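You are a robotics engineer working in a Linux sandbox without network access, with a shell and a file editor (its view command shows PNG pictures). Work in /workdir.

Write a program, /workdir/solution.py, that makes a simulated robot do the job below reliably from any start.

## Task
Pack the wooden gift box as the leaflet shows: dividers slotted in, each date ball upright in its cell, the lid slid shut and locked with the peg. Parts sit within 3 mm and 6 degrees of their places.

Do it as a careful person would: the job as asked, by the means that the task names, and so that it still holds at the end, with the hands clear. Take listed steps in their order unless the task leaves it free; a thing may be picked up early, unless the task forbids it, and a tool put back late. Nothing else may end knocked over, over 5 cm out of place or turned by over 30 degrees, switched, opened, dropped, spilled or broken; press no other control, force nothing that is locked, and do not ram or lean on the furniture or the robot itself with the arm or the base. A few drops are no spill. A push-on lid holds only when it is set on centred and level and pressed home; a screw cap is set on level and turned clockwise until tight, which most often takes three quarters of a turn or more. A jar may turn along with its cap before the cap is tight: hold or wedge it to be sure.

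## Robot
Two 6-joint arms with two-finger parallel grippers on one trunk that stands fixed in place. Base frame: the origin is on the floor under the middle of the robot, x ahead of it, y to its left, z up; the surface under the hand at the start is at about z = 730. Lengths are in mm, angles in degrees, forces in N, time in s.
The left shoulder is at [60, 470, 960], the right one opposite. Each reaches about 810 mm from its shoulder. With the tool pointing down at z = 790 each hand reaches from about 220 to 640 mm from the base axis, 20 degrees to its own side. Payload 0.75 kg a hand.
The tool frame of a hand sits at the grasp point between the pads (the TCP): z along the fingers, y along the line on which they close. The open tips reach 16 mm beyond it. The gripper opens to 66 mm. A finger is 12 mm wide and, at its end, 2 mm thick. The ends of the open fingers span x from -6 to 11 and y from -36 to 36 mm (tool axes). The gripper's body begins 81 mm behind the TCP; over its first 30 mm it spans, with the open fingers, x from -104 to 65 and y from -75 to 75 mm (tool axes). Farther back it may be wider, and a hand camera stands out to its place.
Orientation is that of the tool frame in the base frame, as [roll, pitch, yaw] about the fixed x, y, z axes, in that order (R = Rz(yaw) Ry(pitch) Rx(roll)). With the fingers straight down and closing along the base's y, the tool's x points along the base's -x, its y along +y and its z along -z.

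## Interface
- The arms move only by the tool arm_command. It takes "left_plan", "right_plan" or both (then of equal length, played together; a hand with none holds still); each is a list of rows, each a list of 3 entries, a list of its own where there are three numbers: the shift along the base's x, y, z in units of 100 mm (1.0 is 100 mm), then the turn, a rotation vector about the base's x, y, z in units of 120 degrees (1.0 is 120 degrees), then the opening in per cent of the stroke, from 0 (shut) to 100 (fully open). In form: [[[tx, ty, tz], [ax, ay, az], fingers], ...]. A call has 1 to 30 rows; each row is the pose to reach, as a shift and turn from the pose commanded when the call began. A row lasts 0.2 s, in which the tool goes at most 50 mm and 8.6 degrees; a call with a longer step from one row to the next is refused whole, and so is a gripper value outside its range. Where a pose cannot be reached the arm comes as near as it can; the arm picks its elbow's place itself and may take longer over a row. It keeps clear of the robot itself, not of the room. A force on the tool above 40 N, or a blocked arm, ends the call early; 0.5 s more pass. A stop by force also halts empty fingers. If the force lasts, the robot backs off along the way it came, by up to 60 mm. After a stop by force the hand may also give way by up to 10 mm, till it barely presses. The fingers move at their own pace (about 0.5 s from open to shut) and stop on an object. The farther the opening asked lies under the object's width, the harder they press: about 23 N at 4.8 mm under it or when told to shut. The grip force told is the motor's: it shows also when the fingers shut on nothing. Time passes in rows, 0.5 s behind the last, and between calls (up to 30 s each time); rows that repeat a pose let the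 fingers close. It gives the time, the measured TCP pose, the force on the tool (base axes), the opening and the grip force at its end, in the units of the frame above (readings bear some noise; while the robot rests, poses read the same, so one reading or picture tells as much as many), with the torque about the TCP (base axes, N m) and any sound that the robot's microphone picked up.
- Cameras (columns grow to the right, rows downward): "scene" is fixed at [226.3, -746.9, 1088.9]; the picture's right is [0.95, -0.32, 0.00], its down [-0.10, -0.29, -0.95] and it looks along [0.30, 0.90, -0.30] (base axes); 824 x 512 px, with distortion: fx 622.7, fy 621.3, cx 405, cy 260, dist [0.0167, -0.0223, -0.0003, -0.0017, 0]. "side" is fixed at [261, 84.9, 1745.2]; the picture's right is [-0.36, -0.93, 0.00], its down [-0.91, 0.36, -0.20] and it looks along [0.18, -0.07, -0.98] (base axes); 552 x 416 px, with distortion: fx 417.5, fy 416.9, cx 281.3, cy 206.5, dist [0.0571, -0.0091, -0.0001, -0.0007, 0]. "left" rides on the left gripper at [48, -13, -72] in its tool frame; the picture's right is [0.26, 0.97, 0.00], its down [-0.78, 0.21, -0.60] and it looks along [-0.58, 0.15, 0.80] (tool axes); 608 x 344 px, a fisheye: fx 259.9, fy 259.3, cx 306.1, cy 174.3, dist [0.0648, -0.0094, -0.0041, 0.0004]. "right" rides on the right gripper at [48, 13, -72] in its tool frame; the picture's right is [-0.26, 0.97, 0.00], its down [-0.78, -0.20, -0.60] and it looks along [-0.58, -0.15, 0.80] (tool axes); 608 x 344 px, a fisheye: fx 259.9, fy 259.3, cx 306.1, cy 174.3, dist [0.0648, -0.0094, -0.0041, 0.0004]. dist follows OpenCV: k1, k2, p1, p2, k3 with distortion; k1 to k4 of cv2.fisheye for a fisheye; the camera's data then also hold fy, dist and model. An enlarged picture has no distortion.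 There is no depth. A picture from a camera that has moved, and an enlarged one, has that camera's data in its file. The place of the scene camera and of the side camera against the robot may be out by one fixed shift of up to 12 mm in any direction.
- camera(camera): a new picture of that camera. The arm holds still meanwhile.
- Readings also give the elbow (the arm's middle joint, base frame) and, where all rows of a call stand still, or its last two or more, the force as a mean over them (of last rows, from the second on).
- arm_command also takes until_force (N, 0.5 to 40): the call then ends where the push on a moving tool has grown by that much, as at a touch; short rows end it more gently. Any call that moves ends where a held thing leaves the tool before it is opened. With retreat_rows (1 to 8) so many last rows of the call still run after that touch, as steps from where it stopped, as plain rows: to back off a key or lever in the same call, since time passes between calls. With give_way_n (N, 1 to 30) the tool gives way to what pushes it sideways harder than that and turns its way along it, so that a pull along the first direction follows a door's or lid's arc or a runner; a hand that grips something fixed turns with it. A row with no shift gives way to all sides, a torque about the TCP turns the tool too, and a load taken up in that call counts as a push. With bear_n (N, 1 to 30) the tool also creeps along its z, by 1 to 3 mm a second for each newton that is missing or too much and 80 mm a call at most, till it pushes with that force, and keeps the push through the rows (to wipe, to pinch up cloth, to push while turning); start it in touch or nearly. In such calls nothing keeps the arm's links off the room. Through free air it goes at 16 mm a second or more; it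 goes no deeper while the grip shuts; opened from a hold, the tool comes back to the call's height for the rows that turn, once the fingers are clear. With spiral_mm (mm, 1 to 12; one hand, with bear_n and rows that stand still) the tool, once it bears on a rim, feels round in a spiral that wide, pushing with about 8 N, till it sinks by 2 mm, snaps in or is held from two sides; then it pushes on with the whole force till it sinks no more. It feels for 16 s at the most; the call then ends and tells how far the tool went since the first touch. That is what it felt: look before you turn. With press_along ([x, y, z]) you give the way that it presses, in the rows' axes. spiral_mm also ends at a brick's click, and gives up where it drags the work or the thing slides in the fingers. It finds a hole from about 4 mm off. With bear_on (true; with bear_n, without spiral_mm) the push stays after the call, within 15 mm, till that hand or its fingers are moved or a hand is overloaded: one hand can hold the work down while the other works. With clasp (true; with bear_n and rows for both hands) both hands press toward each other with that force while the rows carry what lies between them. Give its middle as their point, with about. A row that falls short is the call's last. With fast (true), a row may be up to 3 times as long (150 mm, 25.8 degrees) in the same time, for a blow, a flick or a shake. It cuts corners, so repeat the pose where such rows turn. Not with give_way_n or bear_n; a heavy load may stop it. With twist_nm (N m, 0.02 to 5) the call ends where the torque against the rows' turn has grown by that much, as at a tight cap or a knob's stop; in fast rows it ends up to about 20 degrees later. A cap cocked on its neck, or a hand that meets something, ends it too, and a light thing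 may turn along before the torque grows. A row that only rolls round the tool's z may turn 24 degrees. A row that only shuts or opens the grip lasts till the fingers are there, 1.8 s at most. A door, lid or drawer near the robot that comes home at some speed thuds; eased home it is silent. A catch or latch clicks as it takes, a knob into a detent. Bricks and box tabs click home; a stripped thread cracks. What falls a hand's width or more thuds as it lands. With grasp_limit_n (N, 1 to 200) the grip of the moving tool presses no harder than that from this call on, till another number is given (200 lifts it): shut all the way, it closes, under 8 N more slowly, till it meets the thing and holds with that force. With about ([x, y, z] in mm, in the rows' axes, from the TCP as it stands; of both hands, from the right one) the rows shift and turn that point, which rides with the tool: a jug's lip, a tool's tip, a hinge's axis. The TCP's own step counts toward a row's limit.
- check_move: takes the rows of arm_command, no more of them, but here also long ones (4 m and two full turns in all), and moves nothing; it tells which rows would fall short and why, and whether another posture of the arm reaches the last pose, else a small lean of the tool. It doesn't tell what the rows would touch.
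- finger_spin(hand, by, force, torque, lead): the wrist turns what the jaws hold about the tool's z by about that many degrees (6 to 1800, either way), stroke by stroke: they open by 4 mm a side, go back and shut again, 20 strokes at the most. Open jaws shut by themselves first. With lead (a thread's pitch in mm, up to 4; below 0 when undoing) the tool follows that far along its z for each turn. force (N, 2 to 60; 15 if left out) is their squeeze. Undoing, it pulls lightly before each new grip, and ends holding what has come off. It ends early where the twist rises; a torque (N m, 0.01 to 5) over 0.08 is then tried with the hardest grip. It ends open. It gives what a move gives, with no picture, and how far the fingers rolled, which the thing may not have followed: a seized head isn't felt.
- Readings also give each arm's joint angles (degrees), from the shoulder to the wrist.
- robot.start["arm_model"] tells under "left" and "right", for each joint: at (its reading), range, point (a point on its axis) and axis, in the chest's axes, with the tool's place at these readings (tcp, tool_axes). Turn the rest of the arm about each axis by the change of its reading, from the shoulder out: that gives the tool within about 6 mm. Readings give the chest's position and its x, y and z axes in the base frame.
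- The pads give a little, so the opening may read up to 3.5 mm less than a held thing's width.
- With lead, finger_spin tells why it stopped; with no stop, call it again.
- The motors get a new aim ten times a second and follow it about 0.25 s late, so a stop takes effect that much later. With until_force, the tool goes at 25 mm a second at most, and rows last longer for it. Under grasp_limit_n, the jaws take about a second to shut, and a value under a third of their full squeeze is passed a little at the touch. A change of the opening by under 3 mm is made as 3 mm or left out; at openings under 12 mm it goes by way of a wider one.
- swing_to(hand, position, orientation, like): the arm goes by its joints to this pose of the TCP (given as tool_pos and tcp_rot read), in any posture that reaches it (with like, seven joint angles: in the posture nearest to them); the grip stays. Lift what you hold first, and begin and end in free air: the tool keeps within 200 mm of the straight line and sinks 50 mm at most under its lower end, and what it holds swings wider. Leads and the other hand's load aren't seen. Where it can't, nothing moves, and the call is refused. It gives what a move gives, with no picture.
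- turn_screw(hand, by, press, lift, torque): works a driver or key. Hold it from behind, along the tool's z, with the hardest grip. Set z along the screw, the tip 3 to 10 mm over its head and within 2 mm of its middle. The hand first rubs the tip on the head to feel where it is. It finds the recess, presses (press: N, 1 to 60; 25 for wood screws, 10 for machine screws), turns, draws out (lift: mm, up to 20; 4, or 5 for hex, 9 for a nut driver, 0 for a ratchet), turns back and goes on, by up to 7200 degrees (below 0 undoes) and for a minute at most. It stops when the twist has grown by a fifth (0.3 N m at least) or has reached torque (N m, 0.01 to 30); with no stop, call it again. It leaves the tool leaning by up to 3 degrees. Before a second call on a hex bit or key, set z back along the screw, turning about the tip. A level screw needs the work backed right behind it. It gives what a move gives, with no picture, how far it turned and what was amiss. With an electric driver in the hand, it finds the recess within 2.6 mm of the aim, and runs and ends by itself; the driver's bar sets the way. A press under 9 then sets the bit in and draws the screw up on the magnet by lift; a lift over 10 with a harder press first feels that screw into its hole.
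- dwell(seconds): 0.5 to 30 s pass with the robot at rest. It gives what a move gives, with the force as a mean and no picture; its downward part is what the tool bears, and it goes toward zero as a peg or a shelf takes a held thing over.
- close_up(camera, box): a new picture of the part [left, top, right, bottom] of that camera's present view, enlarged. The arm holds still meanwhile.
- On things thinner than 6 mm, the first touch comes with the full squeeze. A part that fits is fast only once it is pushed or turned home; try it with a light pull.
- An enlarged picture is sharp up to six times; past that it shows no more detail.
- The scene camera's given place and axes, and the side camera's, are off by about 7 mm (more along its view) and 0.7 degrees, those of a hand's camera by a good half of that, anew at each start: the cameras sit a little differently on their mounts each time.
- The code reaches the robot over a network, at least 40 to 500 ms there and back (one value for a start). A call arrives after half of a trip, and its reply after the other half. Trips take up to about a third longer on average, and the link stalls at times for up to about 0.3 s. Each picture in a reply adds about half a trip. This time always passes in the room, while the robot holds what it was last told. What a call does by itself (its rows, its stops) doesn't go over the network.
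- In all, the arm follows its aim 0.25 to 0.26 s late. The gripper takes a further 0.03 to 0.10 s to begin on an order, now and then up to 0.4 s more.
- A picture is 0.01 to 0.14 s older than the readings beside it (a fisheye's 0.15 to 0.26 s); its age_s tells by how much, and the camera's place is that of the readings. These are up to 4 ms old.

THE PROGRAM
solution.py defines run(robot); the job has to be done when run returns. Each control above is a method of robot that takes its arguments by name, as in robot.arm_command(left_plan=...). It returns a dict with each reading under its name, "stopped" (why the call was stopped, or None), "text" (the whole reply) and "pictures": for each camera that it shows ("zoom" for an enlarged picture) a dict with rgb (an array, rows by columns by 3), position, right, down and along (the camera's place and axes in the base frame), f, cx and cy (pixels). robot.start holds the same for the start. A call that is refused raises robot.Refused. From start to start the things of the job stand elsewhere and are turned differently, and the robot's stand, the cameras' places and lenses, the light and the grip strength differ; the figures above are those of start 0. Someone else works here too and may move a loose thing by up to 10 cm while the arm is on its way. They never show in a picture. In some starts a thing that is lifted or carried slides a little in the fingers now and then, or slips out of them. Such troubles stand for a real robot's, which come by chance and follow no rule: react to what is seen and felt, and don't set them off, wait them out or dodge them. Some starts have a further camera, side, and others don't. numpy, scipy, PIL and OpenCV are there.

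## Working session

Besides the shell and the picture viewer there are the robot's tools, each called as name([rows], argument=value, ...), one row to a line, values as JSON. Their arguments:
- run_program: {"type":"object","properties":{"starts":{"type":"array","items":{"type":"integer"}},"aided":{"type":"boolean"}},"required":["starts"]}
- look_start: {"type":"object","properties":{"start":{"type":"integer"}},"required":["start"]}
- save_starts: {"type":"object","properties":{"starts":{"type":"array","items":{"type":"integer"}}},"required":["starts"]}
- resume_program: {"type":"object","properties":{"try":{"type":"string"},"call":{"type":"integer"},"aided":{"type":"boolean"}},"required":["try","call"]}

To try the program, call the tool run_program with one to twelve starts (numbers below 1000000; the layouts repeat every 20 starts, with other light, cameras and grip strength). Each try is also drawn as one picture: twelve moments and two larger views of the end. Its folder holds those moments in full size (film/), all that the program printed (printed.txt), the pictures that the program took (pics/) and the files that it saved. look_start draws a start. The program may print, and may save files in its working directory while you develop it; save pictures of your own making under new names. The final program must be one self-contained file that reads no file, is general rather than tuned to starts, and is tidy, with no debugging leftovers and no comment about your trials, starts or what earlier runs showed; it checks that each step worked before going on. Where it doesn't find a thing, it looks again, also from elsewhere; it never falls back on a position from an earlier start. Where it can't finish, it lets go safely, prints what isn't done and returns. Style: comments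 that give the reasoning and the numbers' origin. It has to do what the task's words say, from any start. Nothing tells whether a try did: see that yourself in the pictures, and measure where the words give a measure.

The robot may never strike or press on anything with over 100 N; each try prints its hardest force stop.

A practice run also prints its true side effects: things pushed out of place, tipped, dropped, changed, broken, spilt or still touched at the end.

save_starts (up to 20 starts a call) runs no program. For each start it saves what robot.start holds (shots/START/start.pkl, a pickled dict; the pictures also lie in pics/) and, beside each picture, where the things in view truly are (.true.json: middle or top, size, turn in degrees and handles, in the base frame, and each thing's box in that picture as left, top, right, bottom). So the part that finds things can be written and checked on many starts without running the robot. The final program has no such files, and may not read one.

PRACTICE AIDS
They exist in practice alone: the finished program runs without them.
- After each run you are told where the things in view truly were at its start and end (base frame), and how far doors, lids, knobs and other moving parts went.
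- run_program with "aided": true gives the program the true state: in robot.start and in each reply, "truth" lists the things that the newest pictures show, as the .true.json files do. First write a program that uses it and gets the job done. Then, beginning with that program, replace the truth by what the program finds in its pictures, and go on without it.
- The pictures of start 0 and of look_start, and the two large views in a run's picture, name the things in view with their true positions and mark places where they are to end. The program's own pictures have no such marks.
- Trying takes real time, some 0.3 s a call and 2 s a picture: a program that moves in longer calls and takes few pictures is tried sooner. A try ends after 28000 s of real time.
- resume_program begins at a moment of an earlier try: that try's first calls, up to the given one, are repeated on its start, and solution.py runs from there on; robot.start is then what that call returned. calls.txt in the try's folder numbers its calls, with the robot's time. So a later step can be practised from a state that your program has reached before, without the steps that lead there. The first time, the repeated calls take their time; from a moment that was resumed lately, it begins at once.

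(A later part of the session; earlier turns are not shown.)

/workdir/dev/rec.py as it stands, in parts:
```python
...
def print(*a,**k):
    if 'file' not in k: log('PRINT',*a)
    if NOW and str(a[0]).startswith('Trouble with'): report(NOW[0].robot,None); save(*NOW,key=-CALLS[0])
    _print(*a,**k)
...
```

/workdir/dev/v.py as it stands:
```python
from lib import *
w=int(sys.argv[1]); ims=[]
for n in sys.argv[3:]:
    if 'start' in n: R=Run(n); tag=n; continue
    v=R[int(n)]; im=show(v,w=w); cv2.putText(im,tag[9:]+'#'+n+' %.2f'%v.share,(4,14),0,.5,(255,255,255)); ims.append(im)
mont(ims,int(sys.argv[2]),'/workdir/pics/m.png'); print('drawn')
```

View /workdir/pics/m.png

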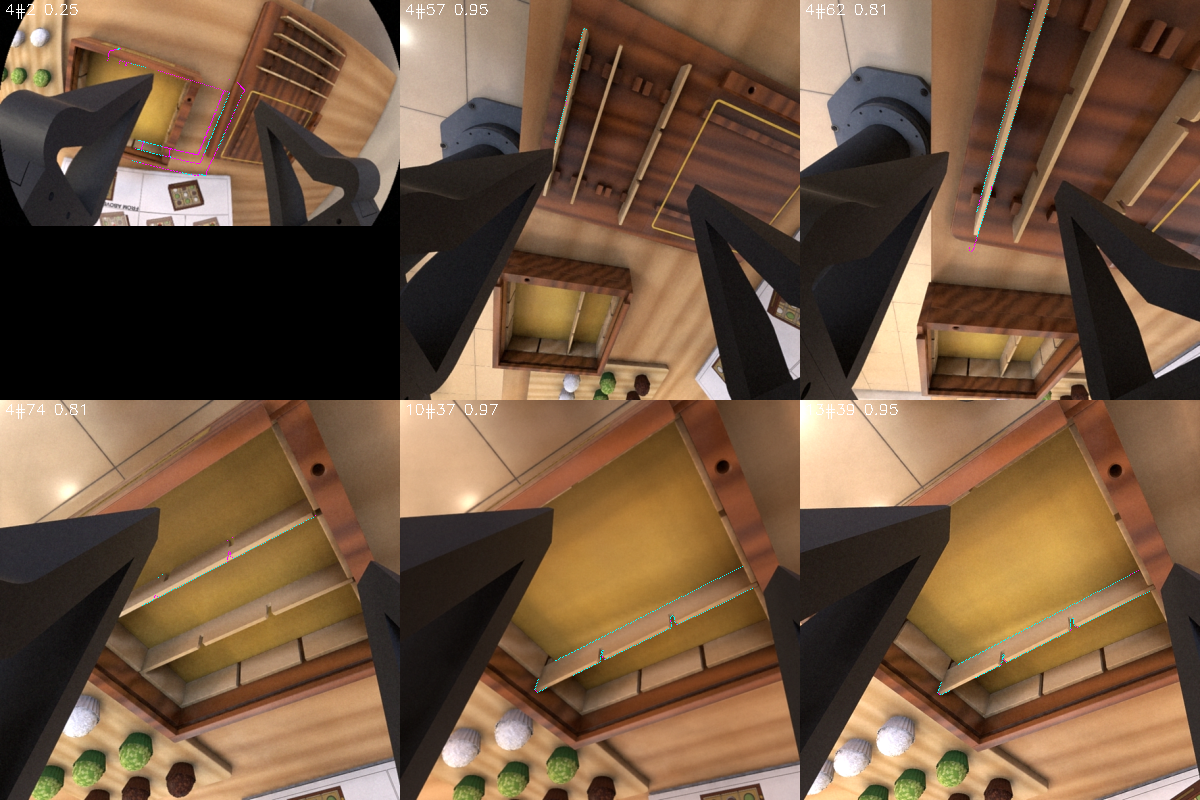

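```bash
cd /workdir && L=runs/023_start7/log.txt; cut -c1-128 $L | grep -v "TRUTHS\|find_div" | grep -B26 -A3 -m1 "doesn't drop" | grep -v " box 0"; grep TRUTHS $L | head -3 | python3 -c "
import sys
for l in sys.stdin: print(l[:4],[t[1:] for t in eval(l.split('TRUTHS')[1]) if 'short' in t[0] or 'box' in t[0]])"; cut -c1-128 $L | grep -B4 "short divider isn't seen" | grep -v TRUTHS; cut -c1-128 $L | grep -B6 -m1 "cell is out of reach" | grep -v TRUTHS; for s in 2 11; do cut -c1-128 runs/023_start$s/log.txt | grep -B5 -m1 "ball isn't seen" | grep -v TRUTHS; grep -m1 TRUTHS runs/023_start$s/log.txt | python3 -c "
import sys
for l in sys.stdin: print(l[:4],[t[1] for t in eval(l.split('TRUTHS')[1]) if 'ball' in t[0] and t[1][1]<-100])"; done
```

```text
192   move l settle<add_divider [364.7  66.1 790.1] by 1.5 miss [-0.9 -0.6 -0. ] F [ 0.4 -1.6 -1. ]
193 #138 measure<add_divider short_divider 0.83 49 [ 0.9 -0.1 -0.1 -0.1  0.1  0. ] @ [375.2  64.1 762.3]
194 grip left 12 -> 11.9 0.1
195 grip left 0 -> 1.9 27.9
196   move l move<rise [363.5  65.8 792.3] by 2.0 miss [-0.2  0.2 -0.2] F [-1.6  1.1 -0.8]
197 #140 measure<add_divider short_divider 0.68 44 [0.2 0.  0.1 0.1 0.  0.1] @ [375.3  64.6 764.5]
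197 #141 measure<add_divider short_divider 0.77 46 [-3.   0.1  0.3  0.2  0.2  0.1] @ [378.5  64.5 764.7]
198   move l move<settle [365.   66.2 790. ] by 2.7 miss [-0.9  0.2  0.7] F [-5.6  8.1  0.7]
199 #143 measure<add_divider short_divider 0.72 46 [-1.1  0.   0.1  0.   0.   0.1] @ [377.5  64.9 763.2]
199 #144 measure<add_divider short_divider 0.73 46 [-3.2 -0.1  0.3  0.2  0.3  0.2] @ [379.6  65.  763.4]
200 grip left 12 -> 11.9 0.0
201 grip left 0 -> 1.9 28.2
202   move l move<rise [365.3  65.4 793.2] by 2.0 miss [ 0.9 -0.4  0.7] F [ 5.5 -7.  -0.8]
203 #146 measure<add_divider short_divider 0.58 38 [-1.  -0.1 -0.1 -0.2  0.2  0.1] @ [379.7  63.6 766.2]
203 #147 measure<add_divider short_divider 0.69 45 [-2.1 -0.4 -0.4 -0.6  0.7  0.2] @ [380.8  63.9 766. ]
204   move l move<settle [362.7  66.4 790.8] by 4.8 miss [1.5 0.3 1. ] F [ 0.1  1.1 -0.8]
205 #149 measure<add_divider short_divider 0.72 48 [0.1 0.1 0.1 0.1 0.  0.1] @ [378.2  65.1 763.8]
205 #150 measure<add_divider short_divider 0.78 50 [0.2 0.1 0.2 0.3 0.1 0.1] @ [378.2  65.1 764. ]
206 grip left 12 -> 11.9 0.1
207 grip left 0 -> 1.9 28.8
208   move l move<rise [364.   67.1 794. ] by 2.0 miss [ 0.7 -0.9  0.7] F [ 4.3 -4.4 -1.4]
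208 PRINT Trouble with a short divider: the divider doesn't drop into its slots.
210   move l move<rise [364.7  66.2 865. ] by 70.4 miss [-0.2  1.1 -2.2] F [ 7.8 -9.7  0.5]
211 grip right 66.0 -> 65.9 0.1
214   move r move<search [400. -82. 910.] by 174.7 miss [-0.4 -0.6  0.1] F [3.7 4.3 0.6]
209  [([379.0, 33.0, 757.0], -90.0, 0), ([383.0, 60.0, 775.0], -2.0, 19), ([378.0, 1.0, 748.0], 0.0, 0)]
240  [([375.0, 35.0, 757.0], -96.0, 0), ([378.0, 61.0, 774.0], 6.0, 4), ([371.0, 3.0, 748.0], -6.0, 0)]
263  [([381.0, 22.0, 757.0], -91.0, 0), ([375.0, 50.0, 795.0], 8.0, 3), ([381.0, -10.0, 748.0], -1.0, 0)]
239 #165 measure<add_divider box 0.70 265 [ 0.1  0.   0.3  0.2 -0.  -0. ] @ [373.   37.2 730.9]
239 #166 measure<add_divider box 0.70 265 [ 0.1  0.   0.4  0.2 -0.1 -0. ] @ [373.   37.2 730.9]
239 #167 measure<add_divider short_divider 0.13 8 [-2.8  0.5 -0.  -0.   0.   0.2] @ [378.3  61.9 762.1]
239 #168 measure<add_divider short_divider 0.12 7 [-0.1  2.3 -0.5 -0.1  0.3  0.9] @ [375.6  60.2 761.6]
239 PRINT Trouble with a short divider: the short divider isn't seen where it should be.
--
261   move l move<carry [368.4  51.9 822.5] by 320.5 miss [ -9.    0.3 -10.1] F [-6.3  7.2 -2.3]
262 #172 measure<add_divider box 0.90 483 [-1.1 -0.9  1.3  0.3  0.2  0. ] @ [379.4  24.2 730.9]
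262 #173 measure<add_divider short_divider 0.05 3 [ 1.3 -0.2  0.   0.   0.  -0. ] @ [370.2  54.9 785.3]
262 #174 measure<add_divider short_divider 0.21 11 [-0.1 -2.2  0.9  0.1 -0.6 -1. ] @ [371.1  57.2 786.2]
262 PRINT Trouble with a short divider: the short divider isn't seen where it should be.
352 BALLS {(1, 1): [-0.5, -0.3]}
352 STEP 8 a coconut ball t=580
353   move r move<search [ 490. -215.  890.] by 304.1 miss [ 0.9 -1.   5. ] F [ 3.1  2.  -0.1]
354 #227 find_round<find coconut_ball 0.22 22 [1.4 4.3 0.2 0.  0.  0. ] @ [ 720.9 -138.7  740.2]
354 #228 find_round<find coconut_ball 0.54 33 [13.4  5.6  1.  -0.   0.   0. ] @ [ 686.4 -135.9  741. ]
354 #229 find_round<find coconut_ball 0.00 0 [ 0. -0.  0. -0.  0.  0.] @ [ 719.5 -110.   740. ]
354 PRINT Trouble with a coconut ball: the coconut ball or its cell is out of reach.
344 #263 find_round<find cocoa_ball 0.89 95 [ 4.4 -3.3 -0.2 -0.  -0.   0. ] @ [ 585.9 -279.8  739.8]
344 #264 find_round<find cocoa_ball 0.81 34 [ 2.6 11.4  0.2 -0.  -0.  -0. ] @ [ 590.1 -140.6  740.2]
345   move r move<take [ 585.6 -279.9  812.4] by 139.4 miss [ 3.3 -1.2  3.4] F [ 5.4  2.  -0.4]
346 #265 take<take_ball cocoa_ball 0.00 0 [-0. -0.  0. -0. -0.  0.] @ [ 585.9 -279.8  739.8]
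346 #266 take<take_ball cocoa_ball 0.00 0 [-0. -0.  0. -0. -0.  0.] @ [ 585.9 -279.8  739.8]
346 PRINT Trouble with a cocoa ball: the cocoa ball isn't seen where it should be.
347  [[598.0, -144.0, 756.0], [595.0, -214.0, 756.0], [510.0, -249.0, 756.0]]
183 #135 find_round<find coconut_ball 0.24 25 [12.8 -3.1  0.9  0.   0.   0. ] @ [ 712.8 -165.6  740.9]
183 #136 find_round<find coconut_ball 0.15 9 [ 3.3 -4.3  0.2  0.   0.   0. ] @ [ 713.8 -135.3  740.2]
184   move r move<take [ 450.8 -230.9  812.4] by 89.6 miss [-0.   0.   0.6] F [-3.4 -1.8 -2.6]
185 #137 take<take_ball coconut_ball 0.00 0 [ 0.  0. -0. -0.  0.  0.] @ [ 449.2 -231.9  739.9]
185 #138 take<take_ball coconut_ball 0.07 6 [ 23.7 -11.7  10.1   0.    0.    0. ] @ [ 475.5 -229.5  750.1]
185 PRINT Trouble with a coconut ball: the coconut ball isn't seen where it should be.
186  [[449.0, -156.0, 756.0], [398.0, -193.0, 756.0], [524.0, -156.0, 756.0], [524.0, -226.0, 756.0], [524.0, -296.0, 756.0], [599.0, -156.0, 756.0], [599.0, -226.0, 756.0], [599.0, -296.0, 756.0]]
```

```bash
cd /workdir && L=runs/023_start7/log.txt; cut -c1-128 $L | sed -n '/STEP 5/,/^194 /p' | grep -v "TRUTHS\|find_div" | grep -v " box 0" | tail -22; python3 dev/v.py 400 3 023_start7 130 138 141 150 167 228
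```

```text
178 #121 measure<add_divider short_divider 0.55 29 [-0.   0.1 -0.2 -0.1  0.1  0. ] @ [374.2  61.  753.5]
178 #122 measure<add_divider short_divider 0.65 35 [-0.  -0.4 -0.4 -0.5  0.8  0.4] @ [374.2  61.5 753.2]
179   move l move<settle [368.1  60.6 790. ] by 10.5 miss [-3.8  1.1 -9.2] F [  9.6 -12.9  -2.2]
180 #124 measure<add_divider short_divider 0.68 36 [-0.  -0.  -0.  -0.   0.1  0. ] @ [374.1  61.9 753.5]
180 #125 measure<add_divider short_divider 0.71 39 [ 0.  -0.3  0.1 -0.   0.5  0.3] @ [374.1  62.1 753.6]
181   move l move<settle [368.4  61.6 789.9] by 10.0 miss [-0.1  2.  -4.7] F [ 4.5 -6.1 -3. ]
182 #127 measure<add_divider short_divider 0.59 39 [-1.2  0.1  0.  -0.   0.   0. ] @ [379.2  63.8 757.8]
182 #128 measure<add_divider short_divider 0.62 38 [-1.6 -0.   0.1 -0.   0.3  0.1] @ [379.6  63.9 757.9]
183   move l move<settle [366.9  63.4 790. ] by 5.0 miss [-4.2  1.5 -2.7] F [-0.6 -0.9 -1. ]
184 #130 measure<add_divider short_divider 0.73 40 [-0.   0.1 -0.   0.   0.   0. ] @ [372.4  64.9 760. ]
185   move l move<settle [367.9  64.2 790. ] by 5.9 miss [3.1 1.  0.1] F [ 3.9 -2.8 -1.9]
186 grip left 12 -> 12.4 0.0
187 grip left 0 -> 1.9 28.2
188   move l move<rise [370.2  65.2 792. ] by 2.0 miss [-0.3 -0.2 -1.1] F [  7.5 -10.2  -2.2]
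189 #132 measure<add_divider short_divider 0.65 43 [-2.4  1.3 -0.3 -0.1  0.2  0.5] @ [382.3  63.8 763.3]
189 #133 measure<add_divider short_divider 0.73 47 [-5.2  0.9 -0.  -0.1  0.6  0.9] @ [385.1  64.2 763.6]
190   move l move<settle [365.6  65.6 790.3] by 4.4 miss [-1.9 -0.6 -0.3] F [ 7.7 -9.2 -1. ]
191 #135 measure<add_divider short_divider 0.68 39 [-0.3 -0.  -0.  -0.   0.1  0. ] @ [376.3  63.4 762.5]
191 #136 measure<add_divider short_divider 0.76 45 [-2.1 -0.3  0.1 -0.1  0.4  0.3] @ [378.2  63.7 762.6]
192   move l settle<add_divider [364.7  66.1 790.1] by 1.5 miss [-0.9 -0.6 -0. ] F [ 0.4 -1.6 -1. ]
193 #138 measure<add_divider short_divider 0.83 49 [ 0.9 -0.1 -0.1 -0.1  0.1  0. ] @ [375.2  64.1 762.3]
194 grip left 12 -> 11.9 0.1
drawn
```

View /workdir/pics/m.png

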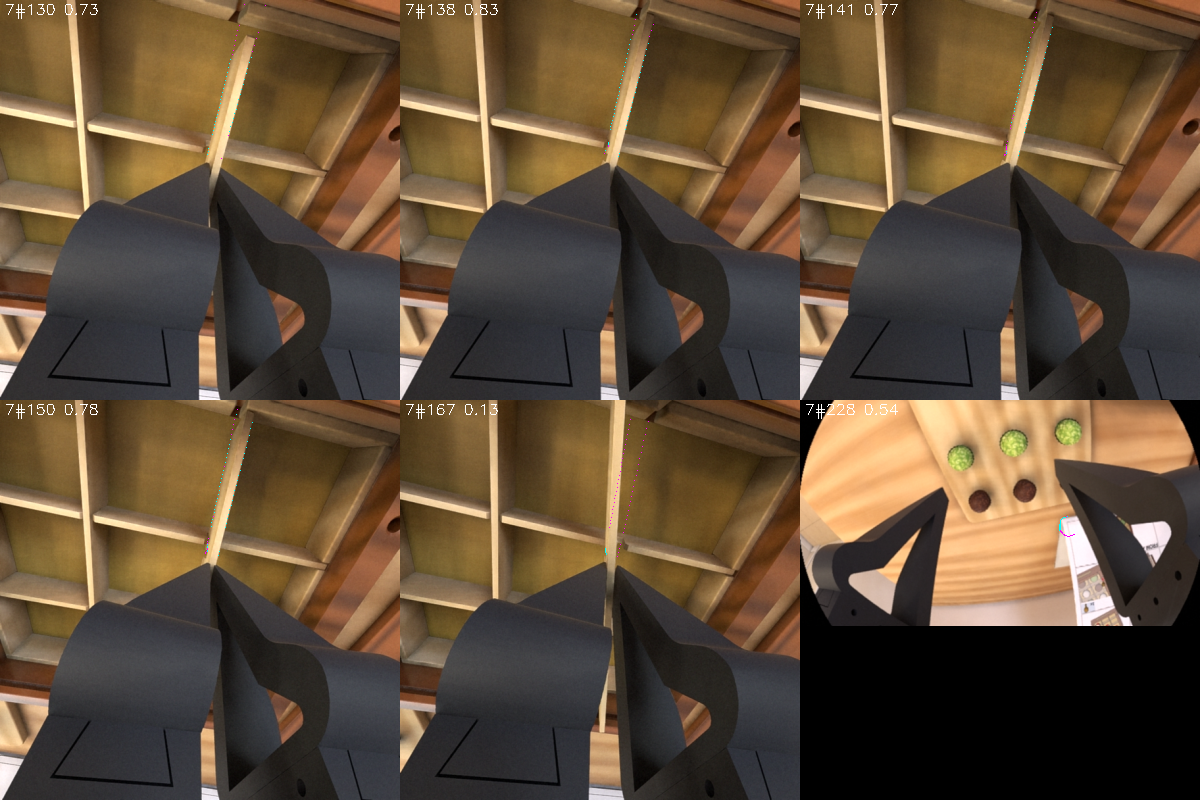

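```bash
cd /workdir && ls && wc -l src/*.py && cat src/a_base.py src/b_view.py src/c_shapes.py
```

```text
dev
old
pics
runs
shots
solution.py
src
start0
   71 src/a_base.py
  316 src/b_view.py
  136 src/c_shapes.py
  248 src/d_arm.py
  135 src/e_find.py
  648 src/f_job.py
   13 src/z_run.py
 1567 total
import itertools
from functools import partial

import cv2
import numpy as np
from scipy.ndimage import gaussian_filter1d
from scipy.optimize import least_squares
from scipy.spatial.transform import Rotation

inv = np.linalg.inv
norm = np.linalg.norm


class Trouble(Exception):
    """A step can't go on as planned."""


# ---------------------------------------------------------------- poses (4 x 4, mm and degrees)

def shift(x=0.0, y=0.0, z=0.0):
    pose = np.eye(4)
    pose[:3, 3] = x, y, z
    return pose


def turn(x=0.0, y=0.0, z=0.0):
    """The pose that turns by the rotation vector (x, y, z)."""
    pose = np.eye(4)
    pose[:3, :3] = cv2.Rodrigues(np.radians([x, y, z]))[0]
    return pose


def step_pose(six):
    return shift(*six[:3]) @ turn(*six[3:])


def rotvec(pose):
    return Rotation.from_matrix(pose[:3, :3]).as_rotvec(degrees=True)


def gap(goal, now):
    """Shift and turn, in the axes of the frame that both are given in, that take now to goal."""
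    return np.r_[goal[:3, 3] - now[:3, 3], rotvec(goal[:3, :3] @ now[:3, :3].T)]


def moved(pose, six):
    """The inverse of gap: pose shifted, and turned about its own origin, in its parent's axes."""
    new = turn(*six[3:]) @ pose
    new[:3, 3] = pose[:3, 3] + six[:3]
    return new


def put(pose, points):
    return np.asarray(points, float) @ pose[:3, :3].T + pose[:3, 3]


def heading(pose):
    return np.degrees(np.arctan2(pose[1, 0], pose[0, 0]))


def lean(pose):
    return np.degrees(np.arccos(np.clip(pose[2, 2], -1, 1)))


def upright(pose, z=None):
    """The level pose with the same place and heading, at height z if that is given."""
    return shift(pose[0, 3], pose[1, 3], pose[2, 3] if z is None else z) @ turn(z=heading(pose))


def unit(vectors):
    return vectors / np.maximum(norm(vectors, axis=-1, keepdims=True), 1e-9)


# ---------------------------------------------------------------- pictures

class View:
    """A picture with its lens. pose is the camera's place as the robot reads it."""

    def __init__(self, picture):
        self.rgb = picture["rgb"]
        self.height, self.width = self.rgb.shape[:2]
        self.focal = np.array([picture["f"], picture.get("fy", picture["f"])])
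        self.fisheye = picture.get("model") == "fisheye"
        # A fisheye's centre counts from the corner of the first pixel, not from its middle.
        self.centre = np.array([picture["cx"], picture["cy"]]) - 0.5 * self.fisheye
        self.dist = np.asarray(picture.get("dist", np.zeros(5)), float)
        self.pose = shift(*picture["position"])
        axes = np.array([picture["right"], picture["down"], picture["along"]]).T
        self.pose[:3, :3] = Rotation.from_matrix(axes).as_matrix()
        smooth = cv2.GaussianBlur(self.rgb.astype(np.float32), (0, 0), 0.6)
        self.colour = smooth + 8  # the 8 keeps the noise of dark pixels out of the ratios
        # All wood is reddish; the robot and the fisheye's corners are broad, dark and grey.
        smooth = cv2.GaussianBlur(smooth, (0, 0), 1.2)
        grey = (smooth[..., 0] < 1.25 * smooth[..., 2] + 4) & (smooth.max(2) < 90)
        grey = cv2.morphologyEx(grey.astype(np.uint8), cv2.MORPH_OPEN, np.ones((7, 7), np.uint8))
        self.blind = cv2.dilate(grey, np.ones((7, 7), np.uint8))
        self.hands = []  # (shape, pose) of the fingers that may stand in the way

    def pixels(self, points):
        """Where points, given in the camera's frame, fall in the picture."""
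        k = self.dist
        if self.fisheye:
            radius = np.maximum(np.hypot(points[..., 0], points[..., 1]), 1e-9)
            angle = np.arctan2(radius, points[..., 2])
            a2 = np.minimum(angle, 1.5) ** 2
            bent = angle * (1 + a2 * (k[0] + a2 * (k[1] + a2 * (k[2] + a2 * k[3]))))
            return points[..., :2] * (bent / radius)[..., None] * self.focal + self.centre
        x, y = np.moveaxis(points[..., :2] / np.maximum(points[..., 2:], 1e-3), -1, 0)
        r2 = np.minimum(x * x + y * y, 2.0)
        gain = 1 + r2 * (k[0] + r2 * k[1])
        flat = np.stack([x * gain + 2 * k[2] * x * y + k[3] * (r2 + 2 * x * x),
                         y * gain + 2 * k[3] * x * y + k[2] * (r2 + 2 * y * y)], -1)
        return flat * self.focal + self.centre

    def rays(self, pixels):
        """Unit rays in the camera's frame through the pixels."""
        pixels = np.asarray(pixels, float)
        flat = (pixels - self.centre) / self.focal
        for _ in range(8):
            if self.fisheye:
                angle = norm(flat, axis=-1, keepdims=True)
                rays = np.concatenate([flat * np.sinc(angle / np.pi), np.cos(angle)], -1)
            else:
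                rays = unit(np.concatenate([flat, np.ones_like(flat[..., :1])], -1))
            flat = flat + (pixels - self.pixels(rays)) / self.focal
        return rays

    def sample(self, image, pixels):
        """Bilinear look-up at an (n, m, 2) array of pixels."""
        return cv2.remap(image, pixels.astype(np.float32), None, cv2.INTER_LINEAR,
                         borderMode=cv2.BORDER_REPLICATE)

    def usable(self, pixels):
        """Which pixels lie in the picture and not on the robot."""
        col, row = np.moveaxis(np.rint(np.clip(pixels, -9, 1e4)).astype(int), -1, 0)
        inside = (col > 1) & (row > 1) & (col < self.width - 2) & (row < self.height - 2)
        return inside & (self.blind[row * inside, col * inside] == 0)

    def map(self, z, middle, half, step=1.0):
        """The picture laid on the level plane at z: colours, usable cells, and the cells' places."""
        ticks = np.arange(-half, half + 0.1, step)
        places = np.stack(np.meshgrid(middle[0] + ticks, middle[1] + ticks, [z], indexing="ij"), -1)[:, :, 0]
        pixels = self.pixels(put(inv(self.pose), places))
        return self.sample(self.colour, pixels), self.usable(pixels), places

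    def on_plane(self, pixels, z):
        """Where the rays through the pixels meet the level plane at z."""
        rays = self.rays(pixels) @ self.pose[:3, :3].T
        return self.pose[:3, 3] + rays * (z - self.pose[2, 3]) / np.minimum(rays[..., 2:], -1e-3)

    def fit(self, shape, prior, doubt, others=(), enough=0.75):
        """The pose of a shape near prior; doubt: the prior's standard errors in its own axes."""
        back = inv(self.pose)
        others = [(other, back @ place) for other, place in list(others) + self.hands]
        fit = fit_shape(self, shape, back @ prior, doubt, others, enough)
        fit.pose = self.pose @ fit.pose
        return fit

    def locate(self, shape, guess, doubt, others=(), wider=3.0):
        """The pose of a thing that should be near guess. A poor fit is tried again more widely."""
        fit = self.fit(shape, guess, doubt, others)
        if fit.share < shape.least + 0.22:
            wide = self.fit(shape, guess, np.multiply(wider, doubt), others)
            if wide.share > fit.share + 0.1 and wide.count > fit.count:
                fit = wide
        if not shape.shown_by(fit):
            raise Trouble(f"the {shape.name} isn't seen where it should be")
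        return fit.pose


# Rough colours of the materials; only their ratios count. ANY stands for a look that isn't known.
# PALE is birch that faces up inside the box, where it gets more light than the sides do.
WALNUT, BIRCH, PALE, FELT, TABLE, GOLD, BRASS, COCONUT, PISTACHIO, COCOA, ANY = range(11)
COLOURS = np.log(np.array([(92, 48, 32), (150, 114, 74), (225, 175, 118), (160, 122, 45), (165, 112, 72),
                           (190, 145, 55), (125, 82, 20), (185, 167, 150), (100, 108, 48),
                           (60, 34, 24), (1, 1, 1)]) + 8.0)
# Shading moves all three channels alike by about 0.2; grain and tint move each by about 0.06.
SCATTER = inv(0.2 ** 2 * np.ones((3, 3)) + 0.06 ** 2 * np.eye(3))


class Shape:
    """A thing as blocks (x range, y range, z range, material) in its own frame, before a ground.

    It counts as seen where the share least of its expected edge points is found, and fewest of them.
    """

    def __init__(self, name, blocks, ground=TABLE, spacing=3.0, least=0.5, fewest=30):
        self.name, self.least, self.fewest = name, least, fewest
        spans = np.sort(np.array([block[:3] for block in blocks], float), axis=2)
        self.low, self.high = spans[..., 0], spans[..., 1]
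        self.material = np.array([block[3] for block in blocks] + [ground])
        points, along = [], []
        for span, material in zip(spans, self.material):
            for axis in range(3 if material != ANY else 0):
                count = int(np.ceil(np.ptp(span[axis]) / spacing))
                ticks = span[axis, 0] + np.ptp(span[axis]) * (np.arange(count) + 0.5) / count
                ranges = [ticks if other == axis else span[other] for other in range(3)]
                points += list(itertools.product(*ranges))
                along += [np.eye(3)[axis]] * (4 * count)
        self.points, self.along = np.array(points), np.array(along)

    def shown_by(self, fit):
        return fit.share >= self.least and fit.count >= self.fewest

    def cast(self, eye, rays):
        """The material that each ray from eye meets first, and how far off (own frame)."""
        rays = np.where(np.abs(rays) < 1e-9, 1e-9, rays).astype(np.float32)
        enter, leave = 0.0, np.inf
        for axis in range(3):
            a = (self.low[:, axis] - eye[axis]).astype(np.float32) / rays[:, axis, None]
            b = (self.high[:, axis] - eye[axis]).astype(np.float32) / rays[:, axis, None]
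            enter, leave = np.maximum(enter, np.minimum(a, b)), np.minimum(leave, np.maximum(a, b))
        reach = np.c_[np.where(enter < leave, enter, np.inf), np.full(len(rays), 1e5)]
        return self.material[reach.argmin(1)], reach.min(1)

    def edges(self, view, pose, others=()):
        """Points of the edges that part two materials in the view.

        Gives the points, their pixels, the normals there and the colour step along each normal.
        others holds (shape, pose) of things around; all poses are in the camera's frame.
        """
        keep = view.usable(view.pixels(put(pose, self.points)))
        points, along = self.points[keep], self.along[keep]
        eye = inv(pose)[:3, 3]
        rays, distance = unit(points - eye), norm(points - eye, axis=1)
        across = unit(np.cross(rays, along))
        # Rays just beside an edge, and 1.5 pixels off, tell what is seen on its two sides.
        beside = np.vstack([unit(rays + across * k / view.focal[0]) for k in (0.3, -0.3, 1.5, -1.5)])
        material, reach = self.cast(eye, beside)
        for shape, place in others:
            link = inv(place) @ pose
            theirs, their_reach = shape.cast(inv(place)[:3, 3], beside @ link[:3, :3].T)
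            material = np.where(their_reach < reach, theirs, material)
            reach = np.minimum(reach, their_reach)
        plus, minus, far_plus, far_minus = material.reshape(4, -1)
        keep = (plus != minus) & (plus == far_plus) & (minus == far_minus)
        keep &= (plus != ANY) & (minus != ANY) & (reach.reshape(4, -1)[:2].min(0) > distance - 2)
        keep &= np.abs((rays * along).sum(1)) < 0.97
        points, along, across = points[keep], along[keep], across[keep]
        pixels = view.pixels(put(pose, points))
        normals = unit(view.pixels(put(pose, points + 0.1 * along)) - pixels)[:, ::-1] * (1, -1)
        aside = view.pixels(put(pose, points + 0.1 * across)) - pixels
        normals *= np.sign((normals * aside).sum(1))[:, None]
        return points, pixels, normals, COLOURS[plus[keep]] - COLOURS[minus[keep]]


class Round(Shape):
    """A turned thing of one material: convex parts, each given as (height, radius) circles."""

    def __init__(self, name, parts, material, ground=BIRCH, least=0.5):
        blocks = [((-r, r), (-r, r), (part[0][0], part[-1][0]), ANY)
                  for part in parts for r in [max(radius for _, radius in part)]]
        super().__init__(name, blocks, ground, least=least, fewest=9)
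        self.own, self.ground = material, ground
        angles = np.radians(np.arange(0, 360, 4))
        self.parts = [np.array([(r * np.cos(a), r * np.sin(a), z) for z, r in part for a in angles])
                      for part in parts]

    def edges(self, view, pose, others=()):
        """As for blocks, but the edges are the outline, which changes with the view."""
        rims, outlines = [], []
        for part in self.parts:
            flat = put(pose, part)
            flat = flat[:, :2] / np.maximum(flat[:, 2:], 1)
            corners = part[cv2.convexHull(flat.astype(np.float32), returnPoints=False)[:, 0]]
            corners = np.vstack([corners, corners[:1]])
            outline = view.pixels(put(pose, corners))
            run = np.r_[0, np.cumsum(norm(np.diff(outline, axis=0), axis=1))]
            ticks = np.linspace(0, run[-1], 70, endpoint=False)
            rims.append(np.array([np.interp(ticks, run, c) for c in corners.T]).T)
            outlines.append(outline.astype(np.float32))
        points = np.vstack(rims)
        pixels = view.pixels(put(pose, points)).reshape(len(rims), -1, 2)
        normals = unit(np.roll(pixels, -1, 1) - np.roll(pixels, 1, 1))[..., ::-1] * (1, -1)
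        pixels, normals = pixels.reshape(-1, 2), normals.reshape(-1, 2)
        beyond = pixels + 1.5 * normals
        keep = view.usable(pixels)
        for outline in outlines:
            keep &= np.array([cv2.pointPolygonTest(outline, tuple(p), False) < 0 for p in beyond.tolist()])
        behind, reach = np.full(len(points), self.ground), np.full(len(points), 1e5)
        for shape, place in others:
            theirs, their_reach = shape.cast(inv(place)[:3, 3], view.rays(beyond) @ place[:3, :3])
            behind, reach = np.where(their_reach < reach, theirs, behind), np.minimum(reach, their_reach)
        keep &= (behind != ANY) & (reach > norm(put(pose, points), axis=1) - 2)
        return points[keep], pixels[keep], normals[keep], COLOURS[behind[keep]] - COLOURS[self.own]


def edge_profiles(view, pixels, normals, steps, reach):
    """How well the colour step at each half pixel along each normal matches the expected one."""
    ticks = np.arange(-2 * reach - 2, 2 * reach + 3) / 2
    lines = pixels[:, None] + normals[:, None] * ticks[:, None]
    tangents = (normals[:, ::-1] * (1, -1))[:, None]
    colour = sum(view.sample(view.colour, lines + k * tangents) for k in (-1.2, 0, 1.2)) / 3
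    # Ratios are the same under any exposure or tint. A logarithm would draw a blurred edge toward
    # its dark side, so the short profiles that place an edge are divided by their mean instead.
    colour = colour / colour.mean(1, keepdims=True) if reach < 5 else np.log(colour)
    weights = steps @ SCATTER
    level = np.einsum("nmc,nc->nm", colour, weights / (weights * steps).sum(1, keepdims=True))
    return (level[:, 4:] - level[:, :-4]) * view.usable(lines[:, 2:-2])


def pixel_slopes(view, pose, points, pixels, normals):
    """Pixels that each edge point moves along its normal for a mm or degree of the pose."""
    return np.array([((view.pixels(put(pose @ step_pose(0.01 * e), points)) - pixels)
                      * normals).sum(1) / 0.01 for e in np.eye(6)]).T


class Fit:
    """A fitted pose; share: the part of the expected edges found; spread: its standard errors."""

    def __init__(self, pose, share=0.0, count=0, spread=np.full(6, np.inf)):
        self.pose, self.share, self.count, self.spread = pose, share, count, spread


def search_pose(view, shape, pose, doubt, others, rng):
    """Cross-entropy search for the pose that lays the most edges on matching colour steps."""
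    points, pixels, normals, steps = shape.edges(view, pose, others)
    if len(points) < 12:
        return pose
    pick = rng.permutation(len(points))[:400]
    points, pixels, normals, steps = points[pick], pixels[pick], normals[pick], steps[pick]
    slopes = pixel_slopes(view, pose, points, pixels, normals)
    reach = int(np.clip(3 * np.median(norm(slopes * doubt, axis=1)), 5, 70))
    match = np.tanh(2.5 * np.maximum(edge_profiles(view, pixels, normals, steps, reach) - 0.08, 0))
    match[:, [0, -1]] = 0
    mean, root = np.zeros(6), np.diag(doubt)
    for _ in range(14):
        blur = np.clip(0.35 * np.median(norm(slopes @ root, axis=1)), 0.5, 8)
        soft = gaussian_filter1d(match, 2 * blur, axis=1, mode="constant") * np.sqrt(blur)
        tries = mean + rng.standard_normal((700, 6)) @ root.T
        index = np.clip(np.rint(2 * (tries @ slopes.T + reach)).astype(int), 0, 4 * reach)
        score = soft[np.arange(len(points)), index].mean(1) - 0.002 * ((tries / doubt) ** 2).sum(1)
        best = tries[np.argsort(-score)[:45]]
        spread = 0.75 * np.cov(best.T) + 0.25 * root @ root.T
        mean, root = best.mean(0), np.linalg.cholesky(spread + 1e-12 * np.eye(6))
    return pose @ step_pose(mean)


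def edge_offsets(view, pixels, normals, steps, reach):
    """Sub-pixel offset of the matching step near each edge point, and whether there is one."""
    match = edge_profiles(view, pixels, normals, steps, reach)
    ticks = np.arange(-2 * reach, 2 * reach + 1) / 2
    peak = (match * np.exp(-(ticks / reach) ** 2))[:, 1:-1].argmax(1) + 1
    rows = np.arange(len(match))
    for _ in range(2):
        peak = np.clip(peak + np.sign(match[rows, peak + 1] - match[rows, peak]).clip(0)
                       - np.sign(match[rows, peak - 1] - match[rows, peak]).clip(0),
                       1, len(ticks) - 2).astype(int)
    left, top, right = (match[rows, peak + k] for k in (-1, 0, 1))
    fine = 0.25 * (left - right) / np.minimum(left - 2 * top + right, -1e-6)
    return ticks[peak] + np.clip(fine, -0.5, 0.5), (top > 0.14) & (top >= np.maximum(left, right))


def polish_pose(view, shape, pose, prior, doubt, others):
    """Robust least squares on the sub-pixel edges, held loosely to the prior pose."""
    for reach in (4, 3, 2):
        points, pixels, normals, steps = shape.edges(view, pose, others)
        if len(points) < 12:
            return Fit(pose)
        offsets, found = edge_offsets(view, pixels, normals, steps, reach)
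        slopes = pixel_slopes(view, pose, points, pixels, normals)
        link = inv(pose) @ prior
        back, six = np.r_[link[:3, 3], rotvec(link)], np.zeros(6)
        for _ in range(6):
            # Neighbouring edge points err alike, so each counts as if it were good to 1 pixel.
            weights = found / (1 + ((offsets - slopes @ six) / (0.25 * reach)) ** 2)
            normal = slopes.T @ (slopes * weights[:, None]) + np.diag(doubt ** -2.0)
            six = np.linalg.solve(normal, slopes.T @ (weights * offsets) + back / doubt ** 2)
        pose = pose @ step_pose(six)
    good = found & (np.abs(offsets - slopes @ six) < 1.0)
    return Fit(pose, good.mean(), int(good.sum()), np.sqrt(np.diag(inv(normal))))


def fit_shape(view, shape, prior, doubt, others=(), enough=0.7):
    """Search, then polish, with new random tries until enough of the edges are found."""
    doubt = np.array(doubt, float)
    best = Fit(prior)
    for seed in range(4):
        rng = np.random.default_rng(seed)
        pose = search_pose(view, shape, prior, doubt, others, rng)
        pose = search_pose(view, shape, pose, 0.35 * doubt, others, rng)
        fit = polish_pose(view, shape, pose, prior, doubt, others)
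        if fit.count * fit.share > best.count * best.share:
            best = fit
        if best.share >= enough:
            break
    return best


# ---------------------------------------------------------------- the things

# The box's frame lies on the table under the middle of the inside: x toward the far wall, y toward
# the low wall that the lid comes in over. Sizes are measured in hand camera pictures.
INSIDE_X, INSIDE_Y = 82.0, 91.0
FLOOR_Z, LINER_Z, SILL_Z, RIM_Z = 6.0, 30.0, 46.0, 55.0
SLOT_X, SLOT_Y = 26.5, 29.5


def box_blocks():
    """The empty box as it looks: its rounded edges show about 0.7 mm lower than the faces lie."""
    x, y, liner, slot = 81.7, 90.8, 3.6, 1.9
    blocks = [((-91, 91), (-99.9, 105.1), (0, 5), WALNUT),
              ((liner - x, x - liner), (liner - y, y - liner), (5, 5.9), FELT),
              ((-91, 91), (-99.9, -y), (0, 54.2), WALNUT),
              ((-91, 91), (y, 105.1), (0, 45.3), WALNUT)]
    for s in (-1, 1):
        blocks += [((s * x, s * 91), (-99.9, 89.5), (0, 54.2), WALNUT),
                   ((s * 86, s * 91), (89.5, 105.1), (0, 49.2), WALNUT)]
        for span in ((-x, -SLOT_X - slot), (slot - SLOT_X, SLOT_X - slot), (SLOT_X + slot, x)):
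            blocks.append((span, (s * (y - liner), s * y), (5.9, 29.3), BIRCH))
        for span in ((-y, -SLOT_Y - slot), (slot - SLOT_Y, SLOT_Y - slot), (SLOT_Y + slot, y)):
            blocks.append(((s * (x - liner), s * x), span, (5.9, 29.3), BIRCH))
    return blocks


def pale_tops(blocks):
    """Pale skins for the tops of liners and dividers: the clearest lines in a packed box."""
    return [(xs, ys, (min(max(zs), 29.6), min(max(zs), 29.6) + 0.05), PALE) for xs, ys, zs, material in blocks
            if material == BIRCH and max(zs) > LINER_Z - 1]


class FingerOutline:
    """The three straight edges of each finger's outline as its own camera sees them (tool frame).

    The numbers come from fitting these edges in pictures at several openings.
    """

    def __init__(self, opening):
        lines = [((9.1, 1.3, 16), (15.2, 15.3, -15), 24), ((9.1, 0.1, 16), (-0.8, 0.1, 16), 10),
                 ((-0.8, 0.1, 16), (-7.8, 2.0, -4), 24)]
        points, along, inside = [], [], []
        for side, (start, end, count) in itertools.product((-1, 1), lines):
            start, end, middle = (np.array([start, end, (4, 3, 0)]) + (0, opening / 2, 0)) * (1, side, 1)
            points += list(start + np.outer(np.linspace(0.1, 0.92, count), end - start))
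            along += [unit(end - start)] * count
            inside += [middle] * count
        self.points, self.along, self.inside = np.array(points), np.array(along), np.array(inside)

    def edges(self, view, pose, others=()):
        pixels = view.pixels(put(pose, self.points))
        ahead = view.pixels(put(pose, self.points + 0.1 * self.along))
        normals = unit(ahead - pixels)[:, ::-1] * (1, -1)
        outward = pixels - view.pixels(put(pose, self.inside))
        normals *= np.sign((normals * outward).sum(1))[:, None]
        step = COLOURS[TABLE] - np.log([53.0, 53.0, 54.0])  # wood against the fingers' grey
        return self.points, pixels, normals, np.tile(step, (len(pixels), 1))


def hand_shape(opening):
    """The fingers as stacks of blocks, a little too large: what they may hide (tool frame)."""
    blocks = []
    for side in (-1, 1):
        for low, high in zip((11, 5, -2, -10, -20, -30, -45), (17, 11, 5, -2, -10, -20, -30)):
            back = 16 - low
            blocks.append(((-2 - 0.35 * back, 10.5 + 0.2 * back + 9 * (low < -30)),
                           (side * (opening / 2 - 1), side * (opening / 2 + min(2 + 0.45 * back, 24))),
                           (low, high), ANY))
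        blocks.append(((-25, 30), (side * (opening / 2 - 1), side * (opening / 2 + 24)), (-81, -36), ANY))
    return Shape("hand", blocks)


# A divider's frame lies in the middle of its lower edge, x along it.
DIVIDER_HEIGHT = 24.0


def divider_blocks(long):
    """A 3 mm board with two 4 mm notches: from the top in a long one, from below in a short one."""
    half, notch, solid = (90.5, SLOT_Y, (0, 12)) if long else (81.5, SLOT_X, (12, 24))
    spans = (-half, -notch - 2), (2 - notch, notch - 2), (notch + 2, half)
    return ([(span, (-1.5, 1.5), (0, 24), BIRCH) for span in spans]
            + [((x - 2, x + 2), (-1.5, 1.5), solid, BIRCH) for x in (-notch, notch)])


def divider_shape(long, spacing=1.5):
    return Shape("long divider" if long else "short divider", divider_blocks(long), WALNUT, spacing)


# A ball's frame lies under the middle of its paper cup, a peg's at its tip.
BALL_MIDDLE, BALL_RADIUS, CUP_RIM = 17.0, 15.9, 14.5
PEG_NECK, PEG_TOP = 26.0, 40.0


NAMES = {COCONUT: "coconut ball", PISTACHIO: "pistachio ball", COCOA: "cocoa ball"}


class Ball(Round):
    """A date ball in its paper cup."""

    def __init__(self, flavour):
        dome = [(BALL_MIDDLE + BALL_RADIUS * np.sin(a), BALL_RADIUS * np.cos(a))
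                for a in np.radians(np.arange(-30, 90, 6))]
        super().__init__(NAMES[flavour], [[(0, 11.5), (CUP_RIM, 17.2)], dome], flavour, least=0.33)

    def cast(self, eye, rays):
        """It hides what a sphere of 18.5 mm round its middle would."""
        middle = np.array([0, 0, 15.5]) - eye
        nearest = rays @ middle
        inside = 18.5 ** 2 - middle @ middle + nearest ** 2
        hit = (inside > 0) & (nearest > 0)
        return np.where(hit, ANY, self.ground), np.where(hit, nearest - np.sqrt(np.abs(inside)), 1e5)


def peg_shape(sunk):
    """The brass peg, standing that deep in a hole."""
    head = [(PEG_NECK, 4), (PEG_NECK + 2, 7), (PEG_TOP - 2, 7), (PEG_TOP, 5)]
    return Round("peg", [head, [(sunk, 2.4), (PEG_NECK, 2.4)]][:1 + (sunk < PEG_NECK)], BRASS)


# The lid's frame is the box's, when the lid is shut.
PANE_TOP, BAR_TOP, BAR_Y, NOSE_Y = 49.0, 60.0, 98.0, -94.0
HOLE = shift(-53.3, BAR_Y, BAR_TOP)


def lid_blocks(bar=ANY):
    """What shows of the lid: the gold line round its window, and the bar that is its handle."""
    blocks = [((-81, 81), (91, 105), (SILL_Z, BAR_TOP), bar)]
    for s in (-1, 1):
        blocks += [((s * 74.75, s * 77.25), (-76, 76), (PANE_TOP, PANE_TOP + 0.05), GOLD),
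                   ((-71, 71), (s * 79.25, s * 81.75), (PANE_TOP, PANE_TOP + 0.05), GOLD)]
    return blocks


LID = Shape("lid", lid_blocks(), WALNUT, least=0.4, fewest=18)
```

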